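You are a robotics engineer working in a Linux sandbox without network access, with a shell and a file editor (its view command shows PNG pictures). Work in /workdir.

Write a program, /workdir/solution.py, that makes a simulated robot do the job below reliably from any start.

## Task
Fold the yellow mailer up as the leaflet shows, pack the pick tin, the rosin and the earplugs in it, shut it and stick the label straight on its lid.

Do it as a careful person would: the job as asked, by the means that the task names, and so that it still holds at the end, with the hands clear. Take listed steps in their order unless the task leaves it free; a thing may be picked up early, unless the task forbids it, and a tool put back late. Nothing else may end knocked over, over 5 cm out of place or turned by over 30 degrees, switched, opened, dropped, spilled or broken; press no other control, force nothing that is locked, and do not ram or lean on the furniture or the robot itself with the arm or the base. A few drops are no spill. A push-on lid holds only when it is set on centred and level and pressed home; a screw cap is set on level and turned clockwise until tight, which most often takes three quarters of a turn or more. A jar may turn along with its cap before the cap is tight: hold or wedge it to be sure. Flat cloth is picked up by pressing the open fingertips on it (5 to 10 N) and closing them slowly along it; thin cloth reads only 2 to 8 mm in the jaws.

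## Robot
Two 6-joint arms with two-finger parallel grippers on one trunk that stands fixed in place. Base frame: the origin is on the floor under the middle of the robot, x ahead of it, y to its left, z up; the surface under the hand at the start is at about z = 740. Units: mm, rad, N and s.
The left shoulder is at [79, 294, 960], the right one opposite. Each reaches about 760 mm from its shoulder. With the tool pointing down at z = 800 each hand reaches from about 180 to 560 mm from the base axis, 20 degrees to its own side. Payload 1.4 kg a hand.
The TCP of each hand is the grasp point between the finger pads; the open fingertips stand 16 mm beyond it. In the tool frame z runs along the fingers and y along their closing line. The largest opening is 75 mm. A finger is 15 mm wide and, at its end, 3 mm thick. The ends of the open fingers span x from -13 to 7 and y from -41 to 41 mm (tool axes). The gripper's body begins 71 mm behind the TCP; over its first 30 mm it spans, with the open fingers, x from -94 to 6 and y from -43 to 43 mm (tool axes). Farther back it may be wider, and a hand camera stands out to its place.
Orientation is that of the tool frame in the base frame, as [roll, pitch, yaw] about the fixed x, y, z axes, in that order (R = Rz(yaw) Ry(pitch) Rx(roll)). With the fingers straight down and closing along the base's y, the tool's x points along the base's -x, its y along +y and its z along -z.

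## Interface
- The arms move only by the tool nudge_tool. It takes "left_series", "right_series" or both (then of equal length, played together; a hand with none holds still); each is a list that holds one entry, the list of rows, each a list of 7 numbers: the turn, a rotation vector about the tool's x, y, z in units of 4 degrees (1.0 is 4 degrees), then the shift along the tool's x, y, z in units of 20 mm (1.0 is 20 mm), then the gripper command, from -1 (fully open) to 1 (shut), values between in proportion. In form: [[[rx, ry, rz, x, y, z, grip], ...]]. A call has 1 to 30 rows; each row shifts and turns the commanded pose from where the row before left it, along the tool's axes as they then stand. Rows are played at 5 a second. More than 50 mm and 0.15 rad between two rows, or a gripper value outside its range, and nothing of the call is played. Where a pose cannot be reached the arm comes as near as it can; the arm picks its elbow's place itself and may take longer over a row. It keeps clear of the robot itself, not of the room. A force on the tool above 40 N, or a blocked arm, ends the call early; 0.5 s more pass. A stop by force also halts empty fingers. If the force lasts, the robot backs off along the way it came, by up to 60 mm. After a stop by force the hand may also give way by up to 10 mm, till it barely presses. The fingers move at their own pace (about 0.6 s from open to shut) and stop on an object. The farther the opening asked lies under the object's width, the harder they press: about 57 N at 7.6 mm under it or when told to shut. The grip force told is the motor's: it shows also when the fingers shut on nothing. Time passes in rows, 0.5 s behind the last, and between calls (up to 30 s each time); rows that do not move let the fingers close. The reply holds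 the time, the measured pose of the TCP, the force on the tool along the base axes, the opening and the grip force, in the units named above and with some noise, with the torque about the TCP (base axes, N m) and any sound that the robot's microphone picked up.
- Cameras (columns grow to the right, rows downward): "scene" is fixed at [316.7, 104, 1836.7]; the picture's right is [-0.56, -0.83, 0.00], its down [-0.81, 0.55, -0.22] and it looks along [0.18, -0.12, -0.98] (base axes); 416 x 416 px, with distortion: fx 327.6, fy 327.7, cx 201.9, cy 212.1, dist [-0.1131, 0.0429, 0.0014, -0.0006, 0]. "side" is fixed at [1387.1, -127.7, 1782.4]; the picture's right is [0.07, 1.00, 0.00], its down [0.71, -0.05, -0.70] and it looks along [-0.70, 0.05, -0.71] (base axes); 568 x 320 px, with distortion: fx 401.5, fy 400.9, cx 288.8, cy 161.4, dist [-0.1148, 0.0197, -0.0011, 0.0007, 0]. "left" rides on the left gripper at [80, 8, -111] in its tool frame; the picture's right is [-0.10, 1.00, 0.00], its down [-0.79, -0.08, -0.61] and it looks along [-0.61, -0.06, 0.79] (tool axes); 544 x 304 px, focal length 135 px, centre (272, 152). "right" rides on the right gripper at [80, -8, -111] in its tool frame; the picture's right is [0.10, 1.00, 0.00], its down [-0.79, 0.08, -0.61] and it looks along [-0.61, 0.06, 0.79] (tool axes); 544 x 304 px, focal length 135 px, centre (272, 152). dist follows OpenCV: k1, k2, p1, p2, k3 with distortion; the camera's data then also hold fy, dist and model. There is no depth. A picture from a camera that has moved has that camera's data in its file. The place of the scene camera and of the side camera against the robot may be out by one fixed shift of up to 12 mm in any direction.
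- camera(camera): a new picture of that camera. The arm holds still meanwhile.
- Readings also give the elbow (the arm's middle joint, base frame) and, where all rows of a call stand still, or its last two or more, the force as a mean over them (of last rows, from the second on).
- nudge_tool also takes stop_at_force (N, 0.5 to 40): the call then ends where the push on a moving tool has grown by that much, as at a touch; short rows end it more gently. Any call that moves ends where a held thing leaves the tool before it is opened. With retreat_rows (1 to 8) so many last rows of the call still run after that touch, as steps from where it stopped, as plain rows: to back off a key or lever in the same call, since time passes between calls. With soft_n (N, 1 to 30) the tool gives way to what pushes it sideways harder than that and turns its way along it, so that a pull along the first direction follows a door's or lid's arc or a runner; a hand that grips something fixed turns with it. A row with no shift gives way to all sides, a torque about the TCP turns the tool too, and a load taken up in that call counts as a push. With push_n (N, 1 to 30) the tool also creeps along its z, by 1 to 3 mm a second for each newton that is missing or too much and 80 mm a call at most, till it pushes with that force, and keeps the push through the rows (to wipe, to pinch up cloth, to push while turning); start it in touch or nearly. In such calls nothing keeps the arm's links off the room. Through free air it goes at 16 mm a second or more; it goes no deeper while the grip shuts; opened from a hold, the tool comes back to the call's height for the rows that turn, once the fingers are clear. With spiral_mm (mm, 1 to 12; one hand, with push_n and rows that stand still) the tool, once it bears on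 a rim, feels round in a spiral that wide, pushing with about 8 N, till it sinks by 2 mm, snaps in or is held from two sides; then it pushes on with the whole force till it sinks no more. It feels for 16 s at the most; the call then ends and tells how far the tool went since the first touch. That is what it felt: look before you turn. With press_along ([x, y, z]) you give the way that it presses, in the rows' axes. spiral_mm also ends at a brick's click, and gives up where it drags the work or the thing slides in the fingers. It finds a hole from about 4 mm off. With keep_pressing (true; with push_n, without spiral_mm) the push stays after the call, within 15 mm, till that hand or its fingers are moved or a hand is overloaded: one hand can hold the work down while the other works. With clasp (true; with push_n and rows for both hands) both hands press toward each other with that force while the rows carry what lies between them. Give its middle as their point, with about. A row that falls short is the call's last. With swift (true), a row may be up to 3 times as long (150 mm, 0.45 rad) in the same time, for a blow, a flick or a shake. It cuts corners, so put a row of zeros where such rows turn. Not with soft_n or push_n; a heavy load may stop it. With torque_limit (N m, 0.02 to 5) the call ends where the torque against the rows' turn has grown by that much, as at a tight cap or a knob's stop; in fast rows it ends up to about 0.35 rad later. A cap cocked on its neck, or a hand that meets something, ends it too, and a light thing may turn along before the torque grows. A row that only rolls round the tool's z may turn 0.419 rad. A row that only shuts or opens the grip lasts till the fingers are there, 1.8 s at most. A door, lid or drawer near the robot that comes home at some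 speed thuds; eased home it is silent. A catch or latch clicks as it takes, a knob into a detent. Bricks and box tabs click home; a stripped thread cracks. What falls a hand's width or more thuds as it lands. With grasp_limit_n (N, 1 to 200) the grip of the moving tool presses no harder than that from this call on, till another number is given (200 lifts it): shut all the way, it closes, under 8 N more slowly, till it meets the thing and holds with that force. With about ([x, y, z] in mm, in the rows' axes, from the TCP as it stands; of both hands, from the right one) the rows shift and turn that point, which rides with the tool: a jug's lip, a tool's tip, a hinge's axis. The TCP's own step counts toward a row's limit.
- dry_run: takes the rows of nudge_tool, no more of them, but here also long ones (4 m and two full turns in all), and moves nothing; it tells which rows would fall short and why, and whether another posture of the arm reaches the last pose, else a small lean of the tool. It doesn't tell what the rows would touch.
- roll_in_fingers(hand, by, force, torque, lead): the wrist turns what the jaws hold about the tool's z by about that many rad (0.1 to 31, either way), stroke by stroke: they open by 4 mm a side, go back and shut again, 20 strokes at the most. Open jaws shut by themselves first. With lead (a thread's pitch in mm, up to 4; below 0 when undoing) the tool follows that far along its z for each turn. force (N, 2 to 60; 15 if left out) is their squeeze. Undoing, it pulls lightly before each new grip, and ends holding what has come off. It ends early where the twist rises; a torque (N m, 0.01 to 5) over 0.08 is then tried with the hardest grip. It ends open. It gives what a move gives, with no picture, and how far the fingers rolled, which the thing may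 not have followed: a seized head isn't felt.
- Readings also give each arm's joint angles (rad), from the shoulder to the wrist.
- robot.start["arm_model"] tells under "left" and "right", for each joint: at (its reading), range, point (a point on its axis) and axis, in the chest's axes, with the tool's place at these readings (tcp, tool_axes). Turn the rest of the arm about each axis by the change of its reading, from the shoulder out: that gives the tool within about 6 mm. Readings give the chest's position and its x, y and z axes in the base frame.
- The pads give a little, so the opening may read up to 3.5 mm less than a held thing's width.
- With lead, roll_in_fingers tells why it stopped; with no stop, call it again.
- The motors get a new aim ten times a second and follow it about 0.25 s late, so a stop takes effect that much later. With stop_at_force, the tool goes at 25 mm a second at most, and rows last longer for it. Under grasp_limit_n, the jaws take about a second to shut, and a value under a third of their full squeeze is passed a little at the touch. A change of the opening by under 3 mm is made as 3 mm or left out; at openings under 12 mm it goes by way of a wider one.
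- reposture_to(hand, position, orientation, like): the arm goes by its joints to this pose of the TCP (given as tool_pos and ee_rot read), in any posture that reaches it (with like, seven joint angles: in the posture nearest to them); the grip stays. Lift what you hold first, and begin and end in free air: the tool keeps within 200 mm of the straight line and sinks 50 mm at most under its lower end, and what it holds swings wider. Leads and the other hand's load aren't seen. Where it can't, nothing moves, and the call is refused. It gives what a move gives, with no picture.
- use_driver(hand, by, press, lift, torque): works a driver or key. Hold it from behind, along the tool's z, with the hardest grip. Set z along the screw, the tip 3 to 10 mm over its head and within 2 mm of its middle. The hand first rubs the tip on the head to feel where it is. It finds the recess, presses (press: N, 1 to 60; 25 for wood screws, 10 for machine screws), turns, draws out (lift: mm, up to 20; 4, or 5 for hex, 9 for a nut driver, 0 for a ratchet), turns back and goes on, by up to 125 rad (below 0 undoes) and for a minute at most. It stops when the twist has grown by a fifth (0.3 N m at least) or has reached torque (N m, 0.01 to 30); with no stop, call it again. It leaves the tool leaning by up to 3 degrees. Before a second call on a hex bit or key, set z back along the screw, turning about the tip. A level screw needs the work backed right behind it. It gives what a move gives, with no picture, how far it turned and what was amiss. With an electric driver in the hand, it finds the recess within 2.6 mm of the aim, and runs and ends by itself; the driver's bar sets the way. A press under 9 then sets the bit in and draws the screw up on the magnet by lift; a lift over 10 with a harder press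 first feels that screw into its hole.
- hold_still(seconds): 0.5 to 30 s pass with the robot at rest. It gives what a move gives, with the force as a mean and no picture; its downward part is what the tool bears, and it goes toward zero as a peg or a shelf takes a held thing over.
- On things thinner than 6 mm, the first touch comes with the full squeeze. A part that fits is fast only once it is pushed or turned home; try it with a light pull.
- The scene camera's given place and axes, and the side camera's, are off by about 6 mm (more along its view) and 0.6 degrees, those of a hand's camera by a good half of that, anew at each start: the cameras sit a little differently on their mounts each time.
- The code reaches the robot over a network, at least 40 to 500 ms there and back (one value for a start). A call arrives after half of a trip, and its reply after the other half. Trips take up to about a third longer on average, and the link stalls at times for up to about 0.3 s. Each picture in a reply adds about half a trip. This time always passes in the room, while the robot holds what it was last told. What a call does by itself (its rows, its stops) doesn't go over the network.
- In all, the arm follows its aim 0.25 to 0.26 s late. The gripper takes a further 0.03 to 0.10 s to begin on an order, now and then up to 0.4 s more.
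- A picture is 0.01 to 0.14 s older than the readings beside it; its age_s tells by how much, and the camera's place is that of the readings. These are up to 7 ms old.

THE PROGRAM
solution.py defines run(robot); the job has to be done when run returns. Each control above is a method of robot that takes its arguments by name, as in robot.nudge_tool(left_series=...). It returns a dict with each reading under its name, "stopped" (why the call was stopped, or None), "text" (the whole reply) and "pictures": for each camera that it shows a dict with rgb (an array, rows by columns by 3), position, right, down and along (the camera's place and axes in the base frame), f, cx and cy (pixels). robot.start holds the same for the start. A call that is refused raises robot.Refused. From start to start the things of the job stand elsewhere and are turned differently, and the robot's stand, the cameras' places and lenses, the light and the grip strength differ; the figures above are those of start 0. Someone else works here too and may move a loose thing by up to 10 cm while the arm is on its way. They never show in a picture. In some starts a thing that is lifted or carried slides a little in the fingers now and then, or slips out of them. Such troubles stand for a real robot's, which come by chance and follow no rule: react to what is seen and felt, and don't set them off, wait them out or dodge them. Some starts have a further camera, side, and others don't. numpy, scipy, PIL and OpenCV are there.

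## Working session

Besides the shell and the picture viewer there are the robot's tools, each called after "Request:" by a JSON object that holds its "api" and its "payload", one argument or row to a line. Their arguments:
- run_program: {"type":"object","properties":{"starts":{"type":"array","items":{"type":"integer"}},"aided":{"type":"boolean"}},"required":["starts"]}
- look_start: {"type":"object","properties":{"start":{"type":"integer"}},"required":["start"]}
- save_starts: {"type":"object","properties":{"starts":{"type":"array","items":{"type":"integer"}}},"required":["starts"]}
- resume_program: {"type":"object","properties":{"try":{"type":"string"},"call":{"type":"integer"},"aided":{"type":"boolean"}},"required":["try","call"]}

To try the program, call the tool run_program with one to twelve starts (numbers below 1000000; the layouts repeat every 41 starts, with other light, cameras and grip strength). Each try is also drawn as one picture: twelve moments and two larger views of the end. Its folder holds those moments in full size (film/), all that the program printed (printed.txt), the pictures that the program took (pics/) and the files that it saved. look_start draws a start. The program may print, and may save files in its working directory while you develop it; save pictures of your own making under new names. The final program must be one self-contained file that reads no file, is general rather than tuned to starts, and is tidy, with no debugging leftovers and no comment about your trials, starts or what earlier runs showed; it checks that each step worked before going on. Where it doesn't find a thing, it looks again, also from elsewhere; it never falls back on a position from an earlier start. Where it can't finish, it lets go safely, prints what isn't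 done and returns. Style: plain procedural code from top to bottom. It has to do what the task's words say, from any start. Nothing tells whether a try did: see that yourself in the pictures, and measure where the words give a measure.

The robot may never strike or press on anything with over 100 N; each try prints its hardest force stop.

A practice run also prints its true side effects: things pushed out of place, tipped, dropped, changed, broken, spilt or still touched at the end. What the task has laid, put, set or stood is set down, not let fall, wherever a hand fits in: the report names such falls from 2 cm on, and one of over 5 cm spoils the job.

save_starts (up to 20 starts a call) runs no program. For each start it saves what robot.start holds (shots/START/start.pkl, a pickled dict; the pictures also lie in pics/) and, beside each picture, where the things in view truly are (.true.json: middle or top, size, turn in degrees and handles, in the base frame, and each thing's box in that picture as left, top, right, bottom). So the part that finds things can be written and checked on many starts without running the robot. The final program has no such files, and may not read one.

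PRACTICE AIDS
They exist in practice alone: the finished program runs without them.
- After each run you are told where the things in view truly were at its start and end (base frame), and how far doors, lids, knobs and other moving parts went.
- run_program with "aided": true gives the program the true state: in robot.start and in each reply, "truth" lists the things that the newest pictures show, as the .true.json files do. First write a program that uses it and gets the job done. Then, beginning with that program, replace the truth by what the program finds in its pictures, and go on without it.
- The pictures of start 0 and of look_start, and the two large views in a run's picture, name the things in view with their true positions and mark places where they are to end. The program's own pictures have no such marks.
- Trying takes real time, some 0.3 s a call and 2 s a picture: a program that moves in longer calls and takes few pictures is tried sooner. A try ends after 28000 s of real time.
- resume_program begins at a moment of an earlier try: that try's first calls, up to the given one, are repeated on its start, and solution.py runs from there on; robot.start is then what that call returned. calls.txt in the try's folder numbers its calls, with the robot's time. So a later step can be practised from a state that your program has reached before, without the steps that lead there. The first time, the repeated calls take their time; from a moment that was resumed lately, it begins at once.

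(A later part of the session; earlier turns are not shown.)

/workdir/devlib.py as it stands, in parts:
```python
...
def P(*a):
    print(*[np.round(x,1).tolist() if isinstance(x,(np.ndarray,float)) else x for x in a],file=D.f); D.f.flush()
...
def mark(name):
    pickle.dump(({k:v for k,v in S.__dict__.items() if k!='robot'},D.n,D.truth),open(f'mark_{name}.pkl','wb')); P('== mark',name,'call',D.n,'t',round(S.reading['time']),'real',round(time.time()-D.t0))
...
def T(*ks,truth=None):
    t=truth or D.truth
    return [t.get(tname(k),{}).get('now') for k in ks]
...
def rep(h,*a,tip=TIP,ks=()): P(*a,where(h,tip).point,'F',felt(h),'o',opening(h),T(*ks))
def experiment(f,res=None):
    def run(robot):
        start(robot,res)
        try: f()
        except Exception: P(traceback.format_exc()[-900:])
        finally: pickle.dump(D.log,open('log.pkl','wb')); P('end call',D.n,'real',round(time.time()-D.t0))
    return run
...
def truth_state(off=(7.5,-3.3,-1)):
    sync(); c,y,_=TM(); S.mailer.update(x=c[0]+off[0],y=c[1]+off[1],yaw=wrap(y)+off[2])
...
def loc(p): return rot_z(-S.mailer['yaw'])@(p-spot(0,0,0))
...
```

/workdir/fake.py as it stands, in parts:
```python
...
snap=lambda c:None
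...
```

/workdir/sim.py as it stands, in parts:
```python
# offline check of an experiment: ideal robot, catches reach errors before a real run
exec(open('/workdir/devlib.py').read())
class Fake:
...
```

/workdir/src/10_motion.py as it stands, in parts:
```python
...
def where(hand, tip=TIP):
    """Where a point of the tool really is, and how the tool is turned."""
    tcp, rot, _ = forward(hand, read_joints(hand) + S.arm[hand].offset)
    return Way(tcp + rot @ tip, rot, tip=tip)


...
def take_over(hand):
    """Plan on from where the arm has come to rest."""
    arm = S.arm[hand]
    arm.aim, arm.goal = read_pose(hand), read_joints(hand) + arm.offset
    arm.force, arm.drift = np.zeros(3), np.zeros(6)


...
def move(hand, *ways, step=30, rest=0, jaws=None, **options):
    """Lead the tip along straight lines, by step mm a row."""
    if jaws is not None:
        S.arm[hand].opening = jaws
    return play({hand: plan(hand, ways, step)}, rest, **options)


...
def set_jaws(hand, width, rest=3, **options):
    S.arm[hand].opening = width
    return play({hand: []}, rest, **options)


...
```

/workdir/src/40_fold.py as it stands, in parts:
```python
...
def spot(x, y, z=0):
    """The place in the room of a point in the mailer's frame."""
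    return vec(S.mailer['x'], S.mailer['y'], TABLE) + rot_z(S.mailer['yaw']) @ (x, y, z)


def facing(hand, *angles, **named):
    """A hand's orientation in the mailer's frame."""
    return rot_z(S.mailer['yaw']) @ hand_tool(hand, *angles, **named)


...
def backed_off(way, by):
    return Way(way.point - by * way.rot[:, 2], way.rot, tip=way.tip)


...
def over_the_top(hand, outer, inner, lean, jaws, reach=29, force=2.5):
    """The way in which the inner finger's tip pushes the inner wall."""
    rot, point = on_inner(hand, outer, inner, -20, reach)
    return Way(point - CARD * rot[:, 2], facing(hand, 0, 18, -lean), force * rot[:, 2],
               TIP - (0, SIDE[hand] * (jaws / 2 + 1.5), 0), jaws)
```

```bash
cd /workdir; cat src/20_vision.py
```

```text
# ---------------------------------------------------------------- the mailer
# Its frame: origin on the table under the middle of the bottom, x toward the lid, y to the left.

CARD = 3.0
DEPTH, WIDTH, HEIGHT = 59.0, 103.4, 74.0    # from the middle to the bottom's creases; height of a wall
LID = 115.6                                 # from the lid's crease to that of the tuck flap

Panel = namedtuple('Panel', 'parent crease outward outline')


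def cut_blank():
    """The panels of the flat blank, each after the one that it hangs on."""
    def mirrored(half):
        return half + [(x, -y) for x, y in reversed(half)]

    panels = {
        'bottom': Panel(None, None, None, mirrored([(-DEPTH, WIDTH), (DEPTH, WIDTH)])),
        'front': Panel('bottom', (-DEPTH, 0), (-1, 0), mirrored([(-132.5, 11), (-132.5, 100), (-DEPTH, 100)])),
        'back': Panel('bottom', (DEPTH, 0), (1, 0), mirrored([(DEPTH, 100), (132.7, 100)])),
        'lid': Panel('back', (132.7, 0), (1, 0), mirrored([(132.7, 92), (248.3, 92)])),
        'tuck': Panel('lid', (248.3, 0), (1, 0), mirrored([(248.3, 87), (296, 87), (310, 81), (315, 68)]))}
    ear = [(62, 100), (62, 151), (66, 155), (115, 155), (128.5, 131), (131, 100)]
    wing = [(137, 92), (139.5, 108), (149, 125), (165, 142), (184, 156), (219, 156), (241, 92)]
    for hand, side in SIDE.items():
        for name, parent, outline in (
                ('front ear', 'front', [(-x, y) for x, y in ear]), ('back ear', 'back', ear), ('wing', 'lid', wing),
                ('outer', 'bottom', [(-60, WIDTH), (-60, 177.4), (60, 177.4), (60, WIDTH)]),
                ('rim', hand + ' outer', [(-58, 177.4), (-58, 184.1), (58, 184.1), (58, 177.4)]),
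                ('inner', hand + ' rim', [(-56, 184.1), (-53.5, 257), (53.5, 257), (56, 184.1)])):
            outline = [(x, side * y) for x, y in outline]
            panels[f'{hand} {name}'] = Panel(parent, (0, outline[0][1]), (0, side), outline)
    return panels


PANELS = cut_blank()
CREASES = list(PANELS)[1:]


def flat_mailer(x, y, yaw):
    return {'x': x, 'y': y, 'yaw': yaw, **dict.fromkeys(CREASES, 0.0)}


def unfold(mailer):
    """For each panel, the turn and shift that take its place in the blank to its place in the room."""
    frames = {'bottom': (rot_z(mailer['yaw']), vec(mailer['x'], mailer['y'], TABLE + CARD / 2))}
    for name in CREASES:
        panel = PANELS[name]
        rot, shift = frames[panel.parent]
        bend = turn((panel.outward[1], -panel.outward[0], 0), np.radians(mailer[name]))
        pivot = vec(*panel.crease, 0)
        frames[name] = rot @ bend, shift + rot @ (pivot - bend @ pivot)
    return frames


def on_panel(name, x, y, z=0, mailer=None):
    """The place in the room of a point of the blank; z is its height over the card's middle."""
    rot, shift = unfold(mailer or S.mailer)[name]
    return shift + rot @ (x, y, z)


def edge_samples():
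    """Points along the panels' edges: panel number, place in the blank, direction out of the panel."""
    numbers, points, normals = [], [], []
    for number, panel in enumerate(PANELS.values()):
        corners = np.array(panel.outline, float)
        for start, end in zip(corners, np.roll(corners, -1, axis=0)):
            length = np.linalg.norm(end - start)
            normal = vec(end[1] - start[1], start[0] - end[0]) / length
            normal *= np.sign(normal @ (start - corners.mean(axis=0)))
            count = int(length / 6) if length > 12 and abs(start[0] + 132.5) + abs(length - 22) > 1 else 0
            for share in (np.arange(count) + 0.5) / max(count, 1):
                numbers.append(number)
                points.append([*(start + share * (end - start)), 0])
                normals.append([*normal, 0])
    return np.array(numbers), np.array(points), np.array(normals)


EDGE_PANEL, EDGE_POINT, EDGE_NORMAL = edge_samples()


def placed(mailer, numbers, points):
    rots, shifts = map(np.array, zip(*unfold(mailer).values()))
    return np.einsum('nij,nj->ni', rots[numbers], points) + shifts[numbers]


def card_hits(mailer, origin, targets):
    """For rays from origin through the targets, the share of the way at which each panel is met."""
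    hits = np.full((len(PANELS), len(targets)), np.inf)
    for number, (name, (rot, shift)) in enumerate(unfold(mailer).items()):
        start, way = (origin - shift) @ rot, (targets - origin) @ rot
        share = -start[2] / np.where(np.abs(way[:, 2]) < 1e-9, 1e-9, way[:, 2])
        corners = np.array(PANELS[name].outline, float)
        sides = np.roll(corners, -1, axis=0) - corners
        offsets = (start[:2] + share[:, None] * way[:, :2])[:, None] - corners
        cross = sides[:, 0] * offsets[..., 1] - sides[:, 1] * offsets[..., 0]
        inside = ((cross >= 0).all(axis=1) | (cross <= 0).all(axis=1)) & (share > 0)
        hits[number, inside] = share[inside]
    return hits


# ---------------------------------------------------------------- pictures

def develop(camera, picture):
    """A picture with its camera's data and with maps of brightness and of yellow."""
    view = SimpleNamespace(camera=camera, rgb=picture['rgb'].astype(np.float32), lens=picture.get('dist'),
                           focus=vec(picture['f'], picture.get('fy', picture['f'])),
                           centre=vec(picture['cx'], picture['cy']))
    axes = np.array([picture['right'], picture['down'], picture['along']]).T
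    view.place, view.axes = np.array(picture['position']), Rotation.from_matrix(axes).as_matrix()
    red, green, blue = np.moveaxis(view.rgb, 2, 0)
    view.bright, view.chroma = (red + green) / 2, (red + green) / 2 - blue
    view.yellow = (view.chroma > 0.5 * view.bright + 5) & (green > 0.6 * red) & (green < 1.1 * red)
    if camera in HANDS:
        tcp, rot = read_pose(camera)
        view.joints, view.seat = read_joints(camera), (rot.T @ (view.place - tcp), rot.T @ view.axes)
        view.place, view.axes = camera_pose(view, S.arm[camera].offset, S.arm[camera].mount)
    return view


def camera_pose(view, offset, mount):
    tcp, rot, _ = forward(view.camera, view.joints + offset)
    return tcp + rot @ (view.seat[0] + mount[:3]), rot @ from_vector(mount[3:]) @ view.seat[1]


def snap(camera):
    return develop(camera, S.robot.camera(camera=camera)['pictures'][camera])


def project(view, points, pose=None):
    place, axes = pose or (view.place, view.axes)
    local = (points - place) @ axes
    flat = local[..., :2] / np.maximum(local[..., 2:], 1e-3)
    if view.lens is not None:
        square = np.minimum((flat ** 2).sum(axis=-1, keepdims=True), 1.5)
        flat = flat * (1 + view.lens[0] * square + view.lens[1] * square ** 2)
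    return (flat * view.focus + view.centre).clip(-5000, 5000)


def sample(image, pixels):
    return map_coordinates(image, [pixels[..., 1], pixels[..., 0]], output=np.float32, order=1, cval=np.nan)


def least_squares(residual, start, spread, scale, rounds=4):
    """Robust fit of parameters that are known to lie near zero by about spread; also gives their doubt."""
    values = start
    for _ in range(rounds):
        miss = residual(values)
        slope = np.array([residual(values + step) - miss for step in np.diag(spread * 1e-3)]).T * 1e3
        weight = 1 / (1 + (miss / scale) ** 2) / scale ** 2
        normal = slope.T @ (slope * weight[:, None]) + np.eye(len(values))
        values = values - spread * np.linalg.solve(normal, slope.T @ (weight * miss) + values / spread)
    return values, spread * np.sqrt(np.diag(np.linalg.inv(normal)))


def outline_in(view, mailer, pose=None):
    """The mailer's visible edge points: their numbers, places in the blank, pixels, outward directions
    in the picture, and whether more card lies behind them."""
    place, axes = pose or (view.place, view.axes)
    middle = placed(mailer, EDGE_PANEL, EDGE_POINT)
    out, up = (placed(mailer, EDGE_PANEL, EDGE_POINT + way) - middle for way in (EDGE_NORMAL, UP))
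    along = np.cross(out, up)
    across = unit(np.cross(along, middle - place))
    across *= np.sign((across * out).sum(axis=1))[:, None]
    lift = np.sign(((place - middle) * up).sum(axis=1))[:, None] * CARD / 2
    points = middle + up * lift
    pixels = project(view, points, pose)
    tangent = unit(project(view, points + along, pose) - pixels)
    normal = project(view, points + across, pose) - pixels
    normal = unit(normal - tangent * (normal * tangent).sum(axis=1)[:, None])
    distance = np.linalg.norm(points - place, axis=1)
    hidden = (card_hits(mailer, place, points) < 1 - 6 / distance).any(axis=0)
    beyond = card_hits(mailer, place, points + across * (2 + distance[:, None] / 100)).min(axis=0)
    height, width = view.bright.shape
    keep = (~hidden & (np.abs(beyond - 1) * distance > 8) & ((points - place) @ axes[:, 2] > 20)
            & (pixels > 3).all(axis=1) & (pixels < (width - 4, height - 4)).all(axis=1))
    return EDGE_PANEL[keep], (EDGE_POINT + UP * lift)[keep], pixels[keep], normal[keep], np.isfinite(beyond[keep])


def match_outline(view, mailer, reach, pose=None):
    """Find the mailer's silhouette within reach pixels of where it is expected."""
    numbers, points, pixels, normals, backed = outline_in(view, mailer, pose)
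    steps = np.arange(-reach - 2, reach + 3.1, 0.5)
    lines = pixels[:, None] + normals[:, None] * steps[:, None]
    chroma, bright = sample(view.chroma, lines), sample(view.bright, lines)
    yellow = sample(view.yellow, lines) > 0.5
    border = yellow[:, :-10] & ~yellow[:, 10:] & (bright[:, 10:] > 0.4 * bright[:, :-10])
    fall = np.nan_to_num(chroma[:, 3:-7] - chroma[:, 5:-5]).clip(0)
    best = (fall * border / (1 + (steps[4:-6] / reach) ** 2)).argmax(axis=1)
    weight = fall ** 2 * (np.abs(np.arange(fall.shape[1]) - best[:, None]) <= 2)
    shift = (weight * steps[4:-6]).sum(axis=1) / (weight.sum(axis=1) + 1e-9)
    good = ~backed & ((fall * border).max(axis=1) > 8)
    return numbers[good], points[good], (pixels + normals * shift[:, None])[good], normals[good]


def fit_camera(view, mailer):
    """Where the camera must be for its picture to show this mailer; None if it does not."""
    def moved(change):
        return view.place + change[:3], from_vector(change[3:]) @ view.axes

    def residual(change):
        return ((project(view, points, moved(change)) - pixels) * normals).sum(axis=1)

    change = np.zeros(6)
    for reach in (20, 12, 7, 4, 2.5):
        numbers, points, pixels, normals = match_outline(view, mailer, reach, moved(change))
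        if len(points) < 50:
            return None
        points = placed(mailer, numbers, points)
        change, _ = least_squares(residual, change, vec(30, 30, 30, 0.1, 0.1, 0.1), reach / 4)
    return moved(change) if np.median(np.abs(residual(change))) < 0.6 else None


def top_view(view, image, height, step):
    """An image laid out on the plane at this height: rows along x from 0, columns along y from -700."""
    x, y = np.meshgrid(np.arange(0, 900, step), np.arange(-700, 700, step), indexing='ij')
    return sample(image, project(view, np.dstack([x, y, np.full(x.shape, height)])))


def find_blank(views):
    """The rough place of the flat blank, and how well it fits there."""
    step, half = 5, 72
    votes = sum(np.nan_to_num(top_view(view, np.where(view.yellow, 1, -1.0 * (view.bright > 60)), TABLE, step))
                for view in views)
    votes = cv2.copyMakeBorder(np.sign(votes).astype(np.float32), half, half, half, half, cv2.BORDER_CONSTANT)
    best = (-1, None)
    for yaw in range(-180, 180, 3):
        shape = np.zeros((2 * half + 1, 2 * half + 1), np.float32)
        for panel in PANELS.values():
            corners = (np.array(panel.outline) @ rot_z(yaw)[:2, :2].T)[:, ::-1] / step + half
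            cv2.fillPoly(shape, [np.round(corners).astype(np.int32)], 1)
        pattern = 2 * shape - cv2.dilate(shape, np.ones((11, 11)))
        _, score, _, (column, row) = cv2.minMaxLoc(cv2.matchTemplate(votes, pattern, cv2.TM_CCORR))
        if score / np.abs(pattern).sum() > best[0]:
            best = score / np.abs(pattern).sum(), flat_mailer(row * step, column * step - 700, yaw)
    return best


def fit_arms(views, mailer):
    """Find the joints' zero errors and the cameras' seats from views of the flat blank.
    Gives the blank's place and the share of the views that agree."""
    def residual(values):
        shift, misses = vec(*values[24:26], 0), []
        for view, (place, axes) in seen:
            own = values[:12] if view.camera == 'left' else values[12:24]
            model, facing = camera_pose(view, own[:6], own[6:])
            place, axes = middle + shift + rot_z(values[26]) @ (place - middle), rot_z(values[26]) @ axes
            misses += [place - model + 170 * (axes - facing)[:, 2], 250 * to_vector(axes @ facing.T)]
        return np.concatenate(misses)

    middle = vec(mailer['x'], mailer['y'], 0)
    seen = [(view, pose) for view in views if (pose := fit_camera(view, mailer))]
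    if min(sum(view.camera == hand for view, _ in seen) for hand in HANDS) < 4:
        return mailer, 0
    own = [0.02, 0.015, 0.015, 0.03, 0.03, 0.03, 2, 2, 2, 0.007, 0.007, 0.007]
    values, spread = np.zeros(27), vec(*own, *own, 30, 30, 5)
    for scale in (20, 5, 1.5):
        values, _ = least_squares(residual, values, spread, scale, rounds=2)
    for hand, own in zip(HANDS, (values[:12], values[12:24])):
        S.arm[hand].goal = S.arm[hand].goal + own[:6] - S.arm[hand].offset
        S.arm[hand].offset, S.arm[hand].mount = own[:6], own[6:]
    agree = np.mean(np.abs(residual(values)).reshape(-1, 6).max(axis=1) < 6)
    return flat_mailer(*(vec(mailer['x'], mailer['y'], mailer['yaw']) + values[24:])), agree


def track(views, creases=(), reaches=(14, 8, 4, 2.5), mailer=None):
    """Fit the mailer's place and these creases to the views. Gives the fit and the doubt of each value."""
    def changed(values):
        return {**mailer, **{name: mailer[name] + value for name, value in zip(names, values)}}

    def residual(values):
        state = changed(values)
        return np.concatenate([((project(view, placed(state, numbers, points)) - pixels) * normals).sum(axis=1)
                               for view, (numbers, points, pixels, normals) in zip(views, matches)])

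    mailer, names = mailer or S.mailer, ['x', 'y', 'yaw', *creases]
    values, spread = np.zeros(len(names)), vec(8, 8, 3, *[6] * len(creases))
    for reach in reaches:
        matches = [match_outline(view, changed(values), reach) for view in views]
        values, doubt = least_squares(residual, values, spread, max(1, reach / 3), rounds=2)
    return changed(values), dict(zip(names, doubt))
```

```bash
cd /workdir; cat src/25_paths.py src/30_survey.py; cat lib.py fake.py o.sh mont.py
```

```text
# ---------------------------------------------------------------- ways through free air

FINGER = [(0, 2, 10, 6), (-8, 3, -2, 9), (-2, 5, -18, 9), (-20, 4, -14, 9), (-34, 6, -28, 10), (-6, 9, -38, 13),
          (-50, 9, -42, 12), (-28, 12, -52, 15), (-2, 13, -58, 14), (-68, 12, -56, 14), (-88, 13, -62, 13)]
RAIL = [(x, y, -82, 16) for x in (-82, -56, -32, -6) for y in (-37, -12, 12, 37)]
MOTORS = [(-44, 0, -112, 34), (-44, 0, -140, 34), (-44, 0, -168, 34)]
CAMERA = [(82, 0, -112, 22), (52, 0, -120, 12), (28, 0, -122, 12), (2, 0, -122, 14)]

Box = namedtuple('Box', 'middle yaw size')
STAND = Box(vec(0, 0, 825), 0, (320, 900, 50))


def arm_balls(hand):
    """Balls that fill an arm's shape: for each joint, the centres and radii of those that it carries."""
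    arm = S.arm[hand]
    shoulder, elbow, wrist, hinge = arm.points[1:5]
    knee = wrist + 0.97 * turn(arm.axes[3], 0.24) @ (elbow - wrist)
    fingers = [(x, side * (y + arm.opening / 2), z, radius) for x, y, z, radius in FINGER for side in (1, -1)]
    balls = np.array(fingers + RAIL + MOTORS + CAMERA + arm.load, float)
    return {1: (np.linspace(shoulder, elbow, 7), np.full(7, 44)), 2: (np.linspace(knee, wrist, 8), np.full(8, 38)),
            3: (np.array([hinge + 30 * arm.axes[4], (wrist + hinge) / 2]), np.full(2, 38)),
            5: (arm.tcp + balls[:, :3] @ arm.rot.T, balls[:, 3])}


def balls_at(hand, postures):
    """The balls' centres for each of these postures, and their radii."""
    arm, balls = S.arm[hand], arm_balls(hand)
    rot, shift, centres = np.eye(3)[None], np.zeros((1, 3)), []
    for joint, angles in enumerate((np.atleast_2d(postures) - arm.at).T):
        pivot = rot @ arm.points[joint] + shift
        rot = rot @ Rotation.from_rotvec(np.outer(angles, arm.axes[joint])).as_matrix()
        shift = pivot - rot @ arm.points[joint]
        if joint in balls:
            centres.append(balls[joint][0] @ rot.transpose(0, 2, 1) + shift[:, None])
    return np.concatenate(centres, axis=1), np.concatenate([radii for _, radii in balls.values()])


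def card_distance(points, mailer, skip=()):
    """How far the points are from the mailer; 80 stands for more."""
    distance = np.full(points.shape[:-1], 80.0)
    for name, (rot, shift) in unfold(mailer).items():
        local, corners = (points - shift) @ rot, np.array(PANELS[name].outline, float)
        near = np.linalg.norm(local - local.clip((*corners.min(axis=0), 0), (*corners.max(axis=0), 0)), axis=-1) < 80
        if name not in skip and near.any():
            sides, offsets = np.roll(corners, -1, axis=0) - corners, local[near][:, None, :2] - corners
            cross = sides[:, 0] * offsets[..., 1] - sides[:, 1] * offsets[..., 0]
            shares = ((offsets * sides).sum(axis=-1) / (sides ** 2).sum(axis=-1)).clip(0, 1)
            beside = np.linalg.norm(offsets - shares[..., None] * sides, axis=-1).min(axis=1)
            beside[(cross >= 0).all(axis=1) | (cross <= 0).all(axis=1)] = 0
            distance[near] = np.minimum(distance[near], np.hypot(beside, local[near][:, 2]) - CARD / 2)
    return distance


def box_distance(points, box):
    local = (points - box.middle) @ rot_z(box.yaw)
    return np.linalg.norm((np.abs(local) - np.array(box.size) / 2).clip(0), axis=-1)


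def room(hand, postures, skip=()):
    """For each posture, how far the arm keeps from all around it that is not named in skip."""
    centres, radii = balls_at(hand, postures)
    others, sizes = balls_at(OTHER[hand], S.arm[OTHER[hand]].goal)
    gaps = [(cdist(centres.reshape(-1, 3), others[0]) - sizes).min(axis=1).reshape(centres.shape[:2]),
            card_distance(centres, S.mailer, skip), centres[..., 2] - TABLE + 100 * ('table' in skip)]
    gaps += [box_distance(centres, box) for name, box in S.things.items() if name not in skip]
    return (np.min(gaps, axis=0) - radii).min(axis=1)


def stations(start, end, step):
    return np.linspace(start, end, int(np.linalg.norm((end - start) * vec(1.3, 1, 1, 1, 1, 1)) / step) + 2)


def route(hand, end):
    """The postures of a short way to the end that keeps clear of everything."""
    arm, chance = S.arm[hand], np.random.default_rng(1)
    ends = np.array([arm.goal, end])
    tight, places = room(hand, ends), balls_at(hand, ends)[0]

    def is_clear(postures, margin):
        away = np.linalg.norm(balls_at(hand, postures)[0][:, None] - places, axis=-1).mean(axis=-1)
        return room(hand, postures) > np.minimum(margin, (tight - 2 + away * margin / 150).min(axis=1))

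    if is_clear(stations(*ends, 0.04), 25).all():
        return [end]
    nodes = [*ends, joints_for(hand, home(hand))]
    for posture in ends:
        tcp, rot, _ = forward(hand, posture)
        for back, up, out in itertools.product((0, 50, 110), (0, 50, 120), (0, 100)):
            nodes.append(inverse(hand, tcp - back * rot[:, 2] + (0, SIDE[hand] * out, up), rot, posture))
    nodes = np.array([node for node in nodes if node is not None])
    for margin in (25, 18, 12, 6):
        blend = chance.random((80, 1))
        more = blend * chance.choice(nodes, 80) + (1 - blend) * chance.choice(nodes, 80) + chance.normal(0, 0.2, (80, 6))
        nodes = np.vstack([nodes, more.clip(*(arm.limits + arm.offset[:, None] + [0.03, -0.03]).T)])
        usable = np.vstack([ends, nodes[2:][is_clear(nodes[2:], margin)]])
        lengths = cdist(usable, usable) + 0.3
        for _ in range(150):
            before, path = dijkstra(lengths, indices=1, return_predecessors=True)[1], [0]
            while before[path[-1]] >= 0:
                path.append(before[path[-1]])
            if path[-1] != 1:
                break
            blocked = next(((a, b) for a, b in zip(path, path[1:])
                            if not is_clear(stations(usable[a], usable[b], 0.04), margin).all()), None)
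            if blocked is None:
                return usable[path[1:]]
            lengths[blocked] = lengths[blocked[::-1]] = 0
    raise GiveUp(f'the {hand} hand finds no free way')


def travel(hand, way, jaws=None, rest=0):
    """Go round all that is in the way; the jaws take their opening on the way."""
    arm, end = S.arm[hand], joints_for(hand, way)
    if end is None:
        raise GiveUp(f'the {hand} hand cannot reach {np.round(way.point)}')
    if jaws is not None:
        arm.opening = jaws
    aims = []
    for posture in route(hand, end):
        aims += aims[-1:] + [aim_for(hand, q, np.zeros(3), TIP) for q in stations(arm.goal, posture, 0.12)[1:]]
    return play({hand: aims}, rest)


# ---------------------------------------------------------------- getting one's bearings

EYE, GAZE = vec(80, 0, -111), vec(-0.61, 0, 0.79)   # a hand camera's place and axis in the tool frame


def hand_tool(hand, yaw=0, tilt=0, roll=0, spin=0):
    """The orientation for the left hand, or its mirror image for the right."""
    side = SIDE[hand]
    return tool(side * yaw, tilt, side * roll, side * spin)


def home(hand):
    return Way(vec(260, SIDE[hand] * 330, 960), hand_tool(hand, 0, 10))


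def looking_at(target, rot, distance):
    return Way(np.array(target, float), rot, tip=EYE + distance * GAZE)


def look(hand, way):
    (travel if hasattr(S, 'mailer') else swing)(hand, way, rest=1)
    return snap(hand)


def survey():
    """Find the blank and learn from it how far each arm is from where it reads."""
    for attempt in range(4):
        play({hand: plan_swing(hand, [home(hand)]) for hand in HANDS})
        views = [snap('scene')] * (attempt > 0)
        for hand in HANDS:
            views.append(look(hand, Way(vec(330, SIDE[hand] * (170 - 30 * attempt), 960), hand_tool(hand, -25))))
            swing(hand, home(hand))
        score, mailer = find_blank(views)
        if score < 0.45:
            continue
        target, views = on_panel('bottom', 30, 0, mailer=mailer), []
        for hand in HANDS:
            for *angles, aside in ((-30, 0, 0, 0, 0), (-20, 10, 0, 70, 0), (-20, 15, -30, 90, 60), (0, 10, -45, 0, -40),
                                   (-40, 30, 0, -30, 0), (-30, 10, 0, -80, 0), (-30, -15, 0, 0, 100)):
                rot = hand_tool(hand, *angles)
                distance = (TABLE + 95 - target[2] + (rot @ (EYE - TIP))[2]) / -(rot @ GAZE)[2]
                for nearer in (0, 50, 100, 150):
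                    way = looking_at(target + (0, SIDE[hand] * (aside + nearer), 0), rot, min(distance, 330))
                    way = way._replace(point=way.point + UP * max(0, distance - 330) * -(rot @ GAZE)[2])
                    if joints_for(hand, way) is not None:
                        views.append(look(hand, way))
                        break
            swing(hand, home(hand))
        S.mailer, agree = fit_arms(views, mailer)
        if agree > 0.85:
            return
    raise GiveUp('the flat mailer was not found')
import glob
for _f in sorted(glob.glob('/workdir/src/*.py')): exec(compile(open(_f).read(),_f,'exec'))
import pickle,time,sys
def offline(s=0):
    begin(SimpleNamespace(start=pickle.load(open(f'/workdir/shots/{s}/start.pkl','rb'))))
np.set_printoptions(suppress=True,precision=1,linewidth=200)
import types
_m=sys.modules['waymod']=types.ModuleType('waymod'); _m.Way=Way; Way.__module__='waymod'
_m.Box=Box; Box.__module__='waymod'
"""python fake.py : run solution.py's experiment on a perfect-tracking stand-in (reach / code errors only)"""
import os,sys
src=open('/workdir/solution.py').read(); os.makedirs('/tmp/fk',exist_ok=True); os.chdir('/tmp/fk')
exec(src)
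D.fake=True
class Fake:
    Refused=Exception
    def __init__(s): s.start=pickle.load(open('/workdir/shots/12/start.pkl','rb'))
    def __getattr__(s,k):
        def f(**a):
            r=dict(S.reading); r.update(stopped=None,text='',truth=[])
            for h in HANDS:
                q=S.arm[h].goal-S.arm[h].offset; j=np.zeros(7); j[JOINTS]=q; t,R,_=forward(h,q)
                r.update({h+'_joint angles':j,h+'_tool_pos':t,h+'_ee_rot':Rotation.from_matrix(R).as_euler('xyz'),h+'_contact_force':-np.array(S.arm[h].force),h+'_opening':max(2.1,S.arm[h].opening)}); r.pop(h+'_mean force',None)
            return r
        return f
snap=lambda c:None
def see(h,way,*a,**k): travel(h,way)
sync0=sync
def sync(*a):
    if not hasattr(D,'synced'): sync0(); D.synced=1
run(Fake()); print(open('out.txt').read()[-int(sys.argv[1]) if len(sys.argv)>1 else -700:])
#!/bin/bash
d=$(ls -d /workdir/runs/* | tail -1); n=$(basename $d | cut -d_ -f1); for r in /workdir/runs/${n}_*; do echo "## $(basename $r)"; cut -c1-${1:-260} $r/out.txt; done
from lib import *
# mont.py run|- sel [overlay]
run=sorted(glob.glob('/workdir/runs/*'))[-1] if len(sys.argv)<2 or sys.argv[1]=='-' else sorted(glob.glob(f'/workdir/runs/{sys.argv[1]}*'))[0]
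L=pickle.load(open(run+'/log.pkl','rb')); a=sys.argv[2] if len(sys.argv)>2 else '-6:'
sel=eval('L['+a+']') if ':' in a else [e for e in L if str(e['n']) in a.split(',')]
Ts=[]
for e in sel:
    S.reading=e['reading']; S.arm=e['arm']; v=develop(e['cam'],e['pic']); im=(255*(e['pic']['rgb']/255)**.75).astype('u1').copy()
    if len(sys.argv)>3 and e['mailer']:
        for u in outline_in(v,e['mailer'])[2]: im[int(round(u[1])),int(round(u[0]))]=(0,0,255)
    if e['cam'] in('side','scene'):
        m=e['mailer'] or dict(x=380,y=0); u=project(v,vec(m['x']+20,m['y'],800)); k=2.2*400/v.focus[0]*np.linalg.norm(v.place-(380,0,800))/1200
        im=cv2.warpAffine(im,np.float32([[k,0,272-k*u[0]],[0,k,152-k*u[1]]]),(544,304),flags=cv2.INTER_CUBIC)
    cv2.putText(im,f"{e['n']} {e['cam']} {e['tag']}",(3,15),0,.5,(0,255,255)); Ts.append(im)
n=3 if len(Ts)>4 else min(2,len(Ts))
while len(Ts)%n: Ts.append(Ts[0]*0)
cv2.imwrite('/workdir/v/m.png',np.vstack([np.hstack(Ts[i:i+n]) for i in range(0,len(Ts),n)])[...,::-1])
```

```bash
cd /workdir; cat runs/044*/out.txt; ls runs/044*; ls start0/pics
```

```text
pinch [395.4, 204.8, 781.7] F [-0.9, -0.1, 2.8] o 2.1 [-0.0, 0.0, 61.2, 84.7, 81.0, 88.1, 84.4]
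A45 [398.9, 160.5, 844.4] [396.7, 165.9, 839.5] F [-4.1, 1.0, -1.8] o 2.1 [38.6, 1.2, 48.2, 84.7, 81.0, 88.1, 84.4]
A90 [393.6, 84.2, 864.9] [393.2, 99.9, 864.7] F [-1.4, 4.1, 0.3] o 2.1 [74.1, 0.7, 40.3, 84.7, 80.8, 88.1, 85.9]
A55 [397.6, 141.1, 853.1] [396.9, 146.5, 850.8] F [2.6, -1.8, -0.2] o 2.1 [48.6, 0.5, 50.2, 84.7, 80.8, 88.1, 84.6]
[42.3, 0.5, 50.2, 84.7, 80.8, 88.1, 84.6]
== mark lifted call 299 t 643 real 250
at [410.0, 174.8, 812.9] [406.8, 179.5, 809.9] F [-0.8, 0.2, 0.5] o 42.1 [40.4, 0.5, 50.2, 84.7, 80.8, 88.1, 84.6]
A90 [402.9, 74.2, 834.9] [398.0, 80.8, 825.6] F [-1.2, 1.2, 2.1] o 42.1 [82.7, 6.7, 83.8, 84.7, 80.5, 88.4, 87.9]
C95 [402.7, 70.7, 822.6] [397.8, 78.7, 815.4] F [-2.3, 1.5, 2.7] o 42.1 [83.6, 9.5, 100.9, 84.7, 80.5, 88.5, 88.1]
== mark over call 306 t 657 real 274
C135 [402.2, 63.8, 792.7] [399.6, 72.8, 789.0] F [-1.6, 0.5, 2.5] o 42.2 [90.3, 11.0, 133.1, 84.7, 80.8, 89.9, 89.9]
C165 [403.4, 80.1, 777.5] [402.4, 78.1, 783.3] F [-1.0, -2.6, 5.2] o 24.1 [90.3, 25.3, 129.0, 84.7, 81.0, 90.1, 89.9]
shut 18.8 [403.4, 97.8, 777.4] F [-0.8, -2.1, 4.4] o 9.3 [90.4, 55.4, 123.1, 84.7, 81.2, 90.0, 90.0]
open [402.3, 101.4, 772.8] F [-0.9, -0.8, 2.1] o 40.3 [89.8, 46.1, 117.6, 84.7, 81.4, 89.7, 89.5]
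see  x:417.8(418.5)~0.6 y:-6.7(-4.3)~2.0 yaw:-4.9(-4.0)~0.3
[51.4, 30.8, 75.5, 84.7, 81.3, 89.7, 84.6]
== mark rolled call 318 t 678 real 320
end call 318 real 320
calls.txt
film
film.png
log.pkl
mark_lifted.pkl
mark_over.pkl
mark_rolled.pkl
out.txt
pics
printed.txt
solution.py
000_left.json
000_left.png
000_right.json
000_right.png
000_scene.json
000_scene.png
000_side.json
000_side.png
```

View /workdir/start0/pics/000_scene.png

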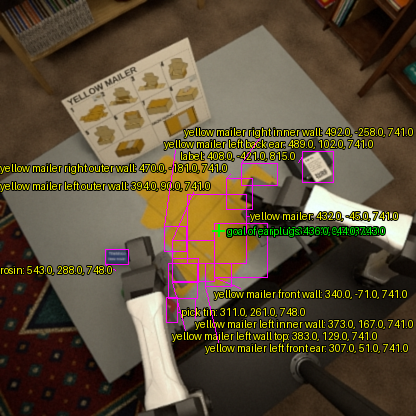

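View /workdir/v/m.png

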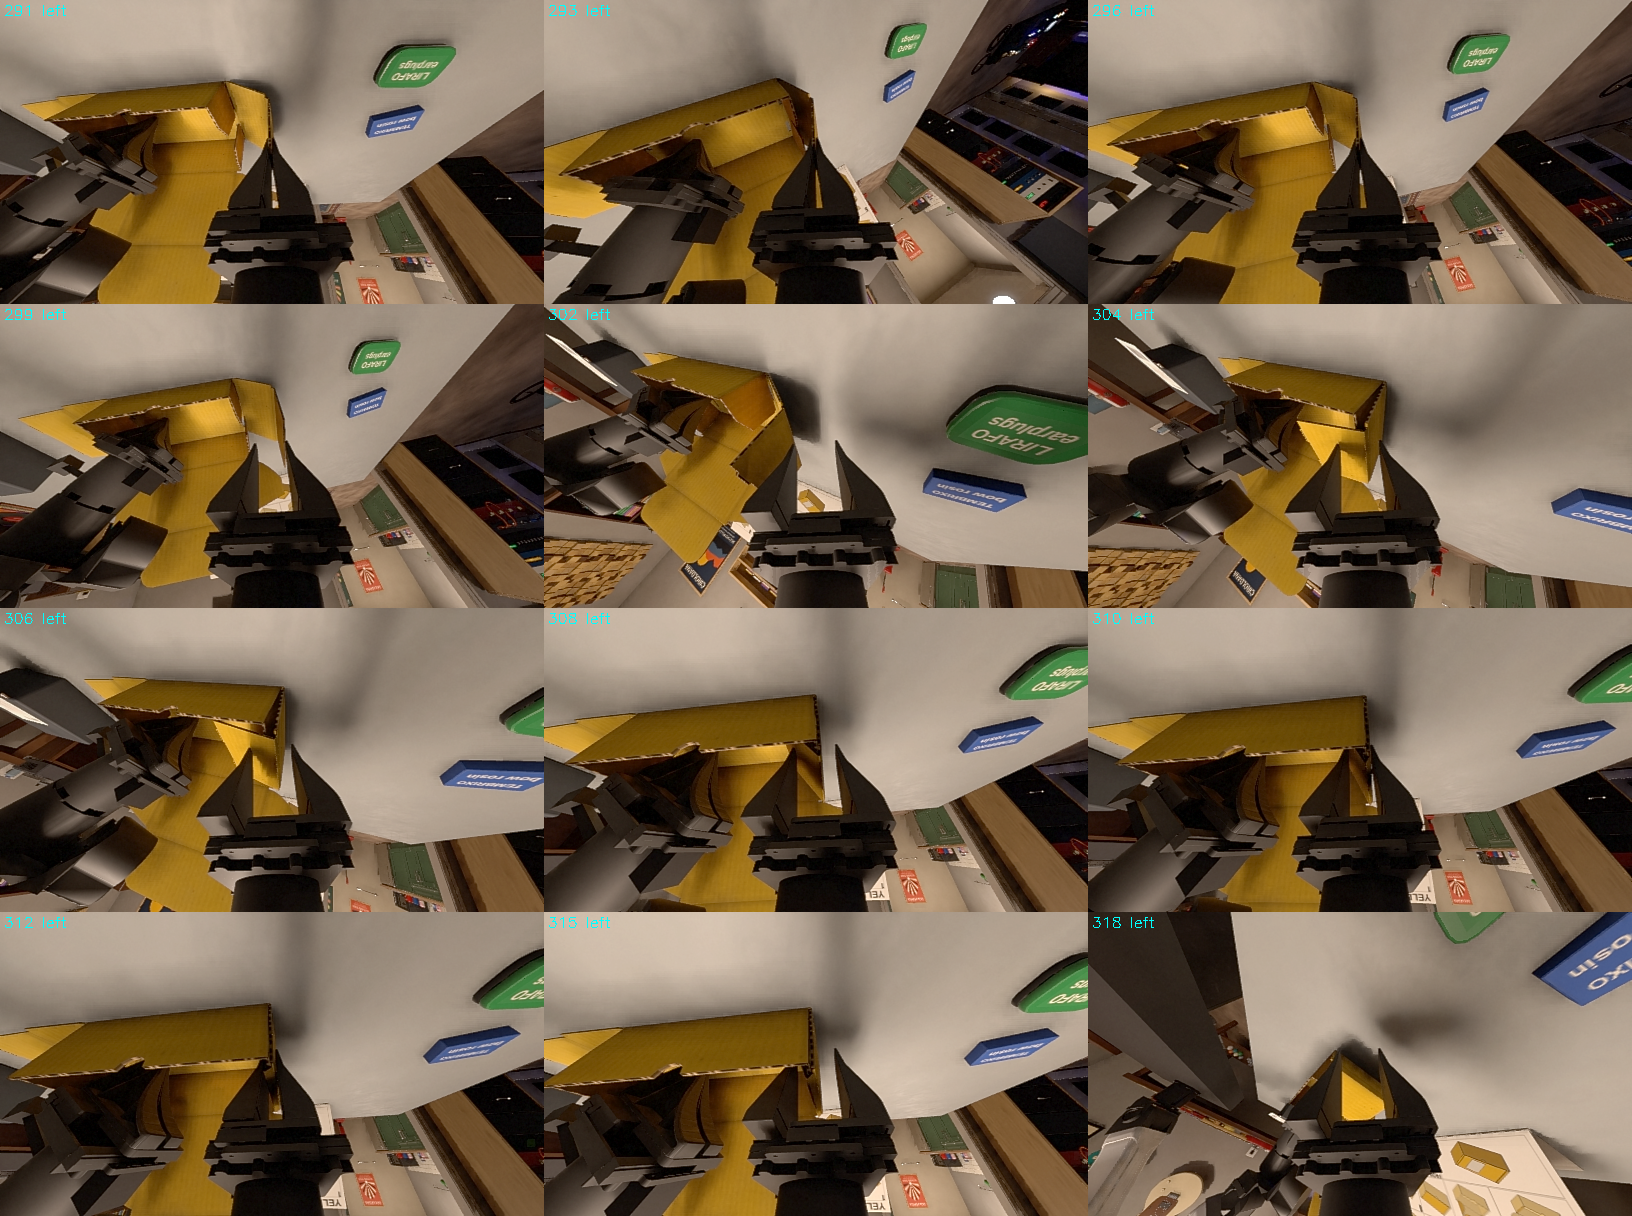

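```bash
cd /workdir; cat shots/12/pics/*scene.true.json | head -c 6000; ls shots/12 shots/12/pics; ls v; cat geo.py
```

```text
{"time_s": 0.0, "things": [{"name": "yellow mailer", "centre": [334.0, 1.0, 741.0], "size": [206.0, 118.0, 3.0], "yaw": -89.0, "tilt": 0, "foot_top_z": [740.0, 743.0], "box": [186, 180, 252, 227]}, {"name": "pick tin", "centre": [260.0, 361.0, 748.0], "size": [95.0, 57.0, 16.0], "yaw": -108.0, "tilt": 0, "foot_top_z": [740.0, 756.0], "box": [128, 255, 153, 275]}, {"name": "yellow mailer inside", "top": [338.0, 1.0, 743.0], "size": [162.0, 91.0], "yaw": -89.0}, {"name": "rosin", "centre": [469.0, 374.0, 748.0], "size": [72.0, 44.0, 16.0], "yaw": -80.0, "tilt": 0, "foot_top_z": [740.0, 756.0]}, {"name": "earplugs", "centre": [374.0, 350.0, 748.0], "size": [74.0, 46.0, 17.0], "yaw": -97.0, "tilt": 0, "foot_top_z": [740.0, 757.0], "box": [115, 226, 137, 244]}, {"name": "label", "centre": [342.0, -362.0, 815.0], "size": [64.0, 90.0, 0.0], "yaw": -102.0, "tilt": 0, "foot_top_z": [814.0, 816.0], "box": [297, 130, 323, 156]}, {"name": "yellow mailer left inner wall", "centre": [330.0, 221.0, 741.0], "handles": [[329.0, 250.0, 741.0]], "moves": "turns", "axis": [1.0, 0.02, 0.0], "pivot": [330.0, 185.0, 741.0], "now": 0.0, "shut_open": [90.0, 0.0], "box": [149, 210, 181, 246]}, {"name": "yellow mailer left wall top", "centre": [330.0, 181.0, 741.0], "moves": "turns", "axis": [1.0, 0.02, 0.0], "pivot": [330.0, 178.0, 741.0], "now": 0.0, "shut_open": [90.0, 0.0], "box": [166, 208, 183, 237]}, {"name": "yellow mailer front wall", "centre": [238.0, -1.0, 741.0], "moves": "turns", "axis": [-0.02, 1.0, 0.0], "pivot": [275.0, 0.0, 741.0], "now": 0.0, "shut_open": [90.0, 0.0], "box": [203, 199, 262, 245]}, {"name": "yellow mailer right front ear", "centre": [241.0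, -128.0, 741.0], "handles": [[246.0, -148.0, 741.0]], "moves": "turns", "axis": [-1.0, -0.02, 0.0], "pivot": [239.0, -101.0, 741.0], "now": -0.0, "shut_open": [90.0, 0.0], "box": [252, 194, 270, 216]}, {"name": "yellow mailer left outer wall", "centre": [331.0, 141.0, 741.0], "moves": "turns", "axis": [1.0, 0.02, 0.0], "pivot": [332.0, 104.0, 741.0], "now": -0.0, "shut_open": [90.0, 0.0], "box": [167, 198, 202, 237]}, {"name": "yellow mailer right outer wall", "centre": [336.0, -140.0, 741.0], "moves": "turns", "axis": [-1.0, -0.02, 0.0], "pivot": [336.0, -103.0, 741.0], "now": -0.0, "shut_open": [90.0, 0.0]}, {"name": "yellow mailer left back ear", "centre": [426.0, 129.0, 741.0], "handles": [[422.0, 149.0, 741.0]], "moves": "turns", "axis": [1.0, 0.02, 0.0], "pivot": [429.0, 102.0, 741.0], "now": 0.0, "shut_open": [90.0, 0.0], "box": [166, 181, 186, 204]}, {"name": "yellow mailer right wall top", "centre": [337.0, -180.0, 741.0], "moves": "turns", "axis": [-1.0, -0.02, 0.0], "pivot": [337.0, -177.0, 741.0], "now": 0.0, "shut_open": [90.0, 0.0]}, {"name": "yellow mailer back wall", "centre": [430.0, 2.0, 741.0], "moves": "turns", "axis": [0.02, -1.0, 0.0], "pivot": [393.0, 2.0, 741.0], "now": -0.0, "shut_open": [90.0, 0.0], "box": [176, 161, 218, 198]}, {"name": "yellow mailer left front ear", "centre": [237.0, 125.0, 741.0], "handles": [[240.0, 146.0, 741.0]], "moves": "turns", "axis": [1.0, 0.02, 0.0], "pivot": [235.0, 99.0, 741.0], "now": -0.0, "shut_open": [90.0, 0.0], "box": [190, 227, 213, 248]}]}shots/12:
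pics
start.pkl

shots/12/pics:
000_left.json
000_left.png
000_left.true.json
000_right.json
000_right.png
000_right.true.json
000_scene.json
000_scene.png
000_scene.true.json
000_side.json
000_side.png
000_side.true.json
blank.npy
e129.pkl
e96.pkl
g.py
leaflet.png
m.png
m1.png
s0_left.png
s0_right.png
s0_scene.png
s0_side.png
z.py
from lib import *
def _box(x,y,z,s=6):
    g=[np.linspace(a,b,max(2,int(abs(b-a)/s)+1)) for a,b in (x,y,z)]; P=np.array(np.meshgrid(*g,indexing='ij')); m=np.ones(P.shape[1:],bool); m[1:-1,1:-1,1:-1]=0
    return P[:,m].T
_F=[]
for z in np.r_[np.arange(14,-56,-4.),-62,-70]:
    lo=np.interp(-z,[-14,10,30,45,55],[-5,-25,-45,-68,-98]); t=np.interp(-z,[-14,10,35,52],[3,8,15,25])
    for x in np.linspace(lo,5,int((5-lo)/7)+2): _F+=[(x,0,z),(x,t,z)]
    for y in np.linspace(0,t,int(t/6)+2)[1:-1]: _F+=[(lo,y,z),(5,y,z)]
_F=np.array(_F)
_B=[_box((-94,6),(-43,43),(-92,-70),8)]
_B.append(np.array([(-44+31*cos(a),31*sin(a),z) for a in range(0,360,24) for z in range(-100,-205,-12)]))
def hand_points(hand,jaws):
    s=SIDE[hand]*8; cam=np.vstack([_box((69,91),(s-11,s+11),(-124,-100),11),[(x,s*x/80,-120) for x in range(-10,70,8)]])
    parts=[('f+',_F+(0,jaws/2,0)),('f-',(_F+(0,jaws/2,0))*(1,-1,1)),('rail',_B[0]),('motor',_B[1]),('cam',cam)]
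    return np.vstack([p for _,p in parts]),np.concatenate([[n]*len(p) for n,p in parts])
def links(hand,q):
    arm=S.arm[hand]; rot,shift,pts=np.eye(3),np.zeros(3),[]
    for point,axis,angle in zip(arm.points,arm.axes,q-arm.at):
        pts.append(rot@point+shift); rot=rot@turn(axis,angle); shift=pts[-1]-rot@point
    return np.array(pts)
def panel_dist(P,mailer,names=None):
    out={}
    for name,(rot,shift) in unfold(mailer).items():
        if names and name not in names: continue
        L=(P-shift)@rot; c=np.array(PANELS[name].outline,float); s=np.roll(c,-1,0)-c
        near=(np.abs(L[:,2])<70)&(L[:,:2]>c.min(0)-70).all(1)&(L[:,:2]<c.max(0)+70).all(1); d=np.full(len(P),70.)
        if near.any():
            o=L[near,None,:2]-c; cr=s[:,0]*o[...,1]-s[:,1]*o[...,0]; inside=(cr>=0).all(1)|(cr<=0).all(1)
            t=((o*s).sum(-1)/(s*s).sum(-1)).clip(0,1); e=np.linalg.norm(o-t[...,None]*s,axis=-1).min(1)*~inside
            d[near]=np.hypot(e,L[near,2])-1.5
        out[name]=d
    return out
_C={}
def cloud(hand,way,jaws,q=None):
    if (hand,jaws) not in _C: _C[hand,jaws]=hand_points(hand,jaws)
    P,N=_C[hand,jaws]; tcp=way.point-way.rot@way.tip; W=P@way.rot.T+tcp; far=np.maximum(14-P[:,2],0); r=np.zeros(len(P))
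    if q is not None:
        k=links(hand,q); A=np.vstack([np.linspace(k[2],k[3],14),np.linspace(k[3],k[4],4),[k[5]]])
        W=np.vstack([W,A]); N=np.r_[N,['arm']*len(A)]; far=np.r_[far,[300]*len(A)]; r=np.r_[r,[36]*len(A)]
    return W,N,far,r
def clear(hand,way,jaws,mailer,touch=(),near=None,other=None,want=14):
    """worst (margin, what); margin is scaled so that near the fingertips less is asked of panels in touch"""
    q=joints_for(hand,way,near)
    if q is None: return (-99,'reach'),None
    W,N,far,r=cloud(hand,way,jaws,q); res=[]
    D=panel_dist(W,mailer); D['table']=W[:,2]-TABLE
    for name,d in D.items():
        d=d-r
        for t in touch:
            if t=='table'==name: d=np.where(far>60,d+5,d+12)
            elif t==name: d=np.where(far>25,d+5,99)
            elif t[0]==name:
                m=np.char.startswith(N,t[2]); rot,shift=unfold(mailer)[name]; z=((W-shift)@rot)[:,2]*t[1]
                over=d<np.abs(z)-1.4
                d=np.where(m,np.where(over,z+10,d+10),d)
        i=d.argmin(); res.append((round(float(d[i]-.2*(d<2).sum()),1),f'{N[i]}/{name}'))
    d=np.hypot(np.maximum(W[:,0]-160,0),np.maximum(np.abs(W[:,2]-825)-25,0))-r+8; i=d.argmin(); res.append((round(float(d[i]),1),f'{N[i]}/slab'))
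    lim=S.arm[hand].limits; res.append((round(float(np.minimum(q-lim[:,0],lim[:,1]-q).min())*100,1),'joint'))
    res.append((round(float(3.05-q[2])*60,1),'elbow'))
    if other is not None:
        from scipy.spatial import cKDTree
        d,j=cKDTree(other[0]).query(W); d=d-r-other[3][j]-15; i=d.argmin(); res.append((round(float(d[i]),1),f'{N[i]}/other {other[1][j[i]]}'))
    return min(res),q
def path_clear(hand,items,other=None,show=False):
    """items: (way,jaws,mailer,touch)"""
    q=None; worst=(99,'',0)
    for i,(w,j,m,t) in enumerate(items):
        c,q1=clear(hand,w,j,m,t,q,other)
        if q is not None and q1 is not None and np.abs(q1-q).max()>1.0: c=(-50,'jump')
        q=q1
        if show: print(i,c,None if q is None else np.degrees(q).round())
        worst=min(worst,(*c,i))
        if worst[0]<=-50 and not show: break
    return worst
def optimise(f,x0,sig,n=150,seed=0):
    g=np.random.default_rng(seed); x=np.array(x0,float); b=f(x); sig=np.array(sig,float)
    for i in range(n):
        y=np.round(x+g.normal(size=len(x))*sig*g.choice([.2,.5,1])*(g.random(len(x))<.6)); c=f(y)
        if c[0]>b[0]: x,b=y,c
    return x,b

def best_rots(hand,f,n=3000,top=6,seed=0):
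    """f(R)->(margin,..); random search over all orientations (yaw,tilt,roll=0,spin)"""
    g=np.random.default_rng(seed); res=[]
    for i in range(n):
        x=np.round([g.uniform(-180,180),np.degrees(np.arccos(g.uniform(0,1))),g.uniform(-180,180)]); R=hand_tool(hand,x[0],x[1],0,x[2])
        if abs(wrap(np.degrees(np.arctan2(-R[1,0],-R[0,0]))))>150: continue
        res.append((f(R),x))
    res.sort(key=lambda r:-r[0][0]); return res[:top]
def angles(hand,R):
    """yaw,tilt,roll with spin 0"""
    if hand=='right': M=np.diag([1,-1,1.]); R=M@R@M
    y,r,t=Rotation.from_matrix(R@np.diag([-1.,1,-1])).as_euler('ZXY',degrees=True); return np.round([y,-t,r]).tolist()
def ori(h,x,keys,a):
    b,y,r=[np.interp(a,keys,x[i:3*len(keys):3]) for i in range(3)]; return rot_z(S.mailer['yaw'])@rot_y(-b)@hand_tool(h,y,0,r,0)
def holder(h,p,R,jaws=75):
    w=Way(spot(*p),R,tip=lowest_corner(R)); return w,cloud(h,w,jaws,joints_for(h,w))
def over(poses):
    def deco(f):
        def g(x,show=False):
            r=[]
            for S.mailer['x'],S.mailer['y'] in poses:
                r.append(f(x,show))
                if r[-1][0]<-40 and not show: break
            return min(r)
        return g
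    return deco
def grip_way(h,wall,X,Y,psi,m,flip=1):
    sg=np.sign(X); s=SIDE[h]
    z=-vec(sg*sin(psi),s*cos(psi),0); x=flip*vec(-cos(psi),s*sg*sin(psi),0); R0=np.array([x,np.cross(z,x),z]).T
    rot,shift=unfold(m)[f'{h} {wall} ear']
    return Way(shift+rot@(X,s*Y,0),rot@R0)
def load(run,name,s=12):
    offline(s); st=pickle.load(open(glob.glob(f'/workdir/runs/{run}*')[0]+f'/mark_{name}.pkl','rb'))[0]; S.__dict__.update(st)
```

```bash
cd /workdir; cat > solution.py <<'E'
exec(open('/workdir/devlib.py').read())
def exp():
    h='left'; o='right'; truth_state(); ks=(h+' outer',h+' rim',h+' inner','front','back',h+' front ear',h+' back ear')
    def go(W,t): move(h,*W,step=10,rest=2); snap(h); rep(h,t,loc(where(h).point),tip=W[-1].tip,ks=ks)
    go([over_the_top(h,90,c,l,42,r) for c,l,r in np.linspace((95,18,29),(135,0,42),8)],'C135')
    go([over_the_top(h,90,c,0,13+42*sin(c),42,1.5) for c in np.linspace(140,165,5)],'C165')
    R=facing(h,0,18,0)
    go([Way(spot(-20,97,20),R,jaws=22)],'deep'); mark('deep')
    for g in (6,12,20,35,200):
        set_jaws(h,0,rest=7,grasp_limit_n=g); snap(h); rep(h,'shut',g,S.reading[h+'_grip_force'],ks=ks)
    for f in (10,20):
        go([Way(spot(-20,100,20),R,-f*UP)],f'down{f}')
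    go([Way(spot(-20,100,20),R)],'rel')
    w=where(h); set_jaws(h,40,rest=3,grasp_limit_n=200); snap(h); rep(h,'open',ks=ks); take_over(h); move(h,backed_off(w,90),step=15); snap(h); P(T(*ks))
    mark('rolled')
run=experiment(exp,('044','over'))
E
python fake.py 300
```

```text
 100.0, 20.0] [405.5, 96.9, 760.0] F [-0.0, -0.0, -0.0] o 2.1 [83.6, 9.5, 100.9, 84.7, 80.5, 88.5, 88.1]
open [405.5, 96.9, 760.0] F [-0.0, -0.0, -0.0] o 40 [83.6, 9.5, 100.9, 84.7, 80.5, 88.5, 88.1]
[83.6, 9.5, 100.9, 84.7, 80.5, 88.5, 88.1]
== mark rolled call 319 t 657 real 0
end call 319 real 0
```

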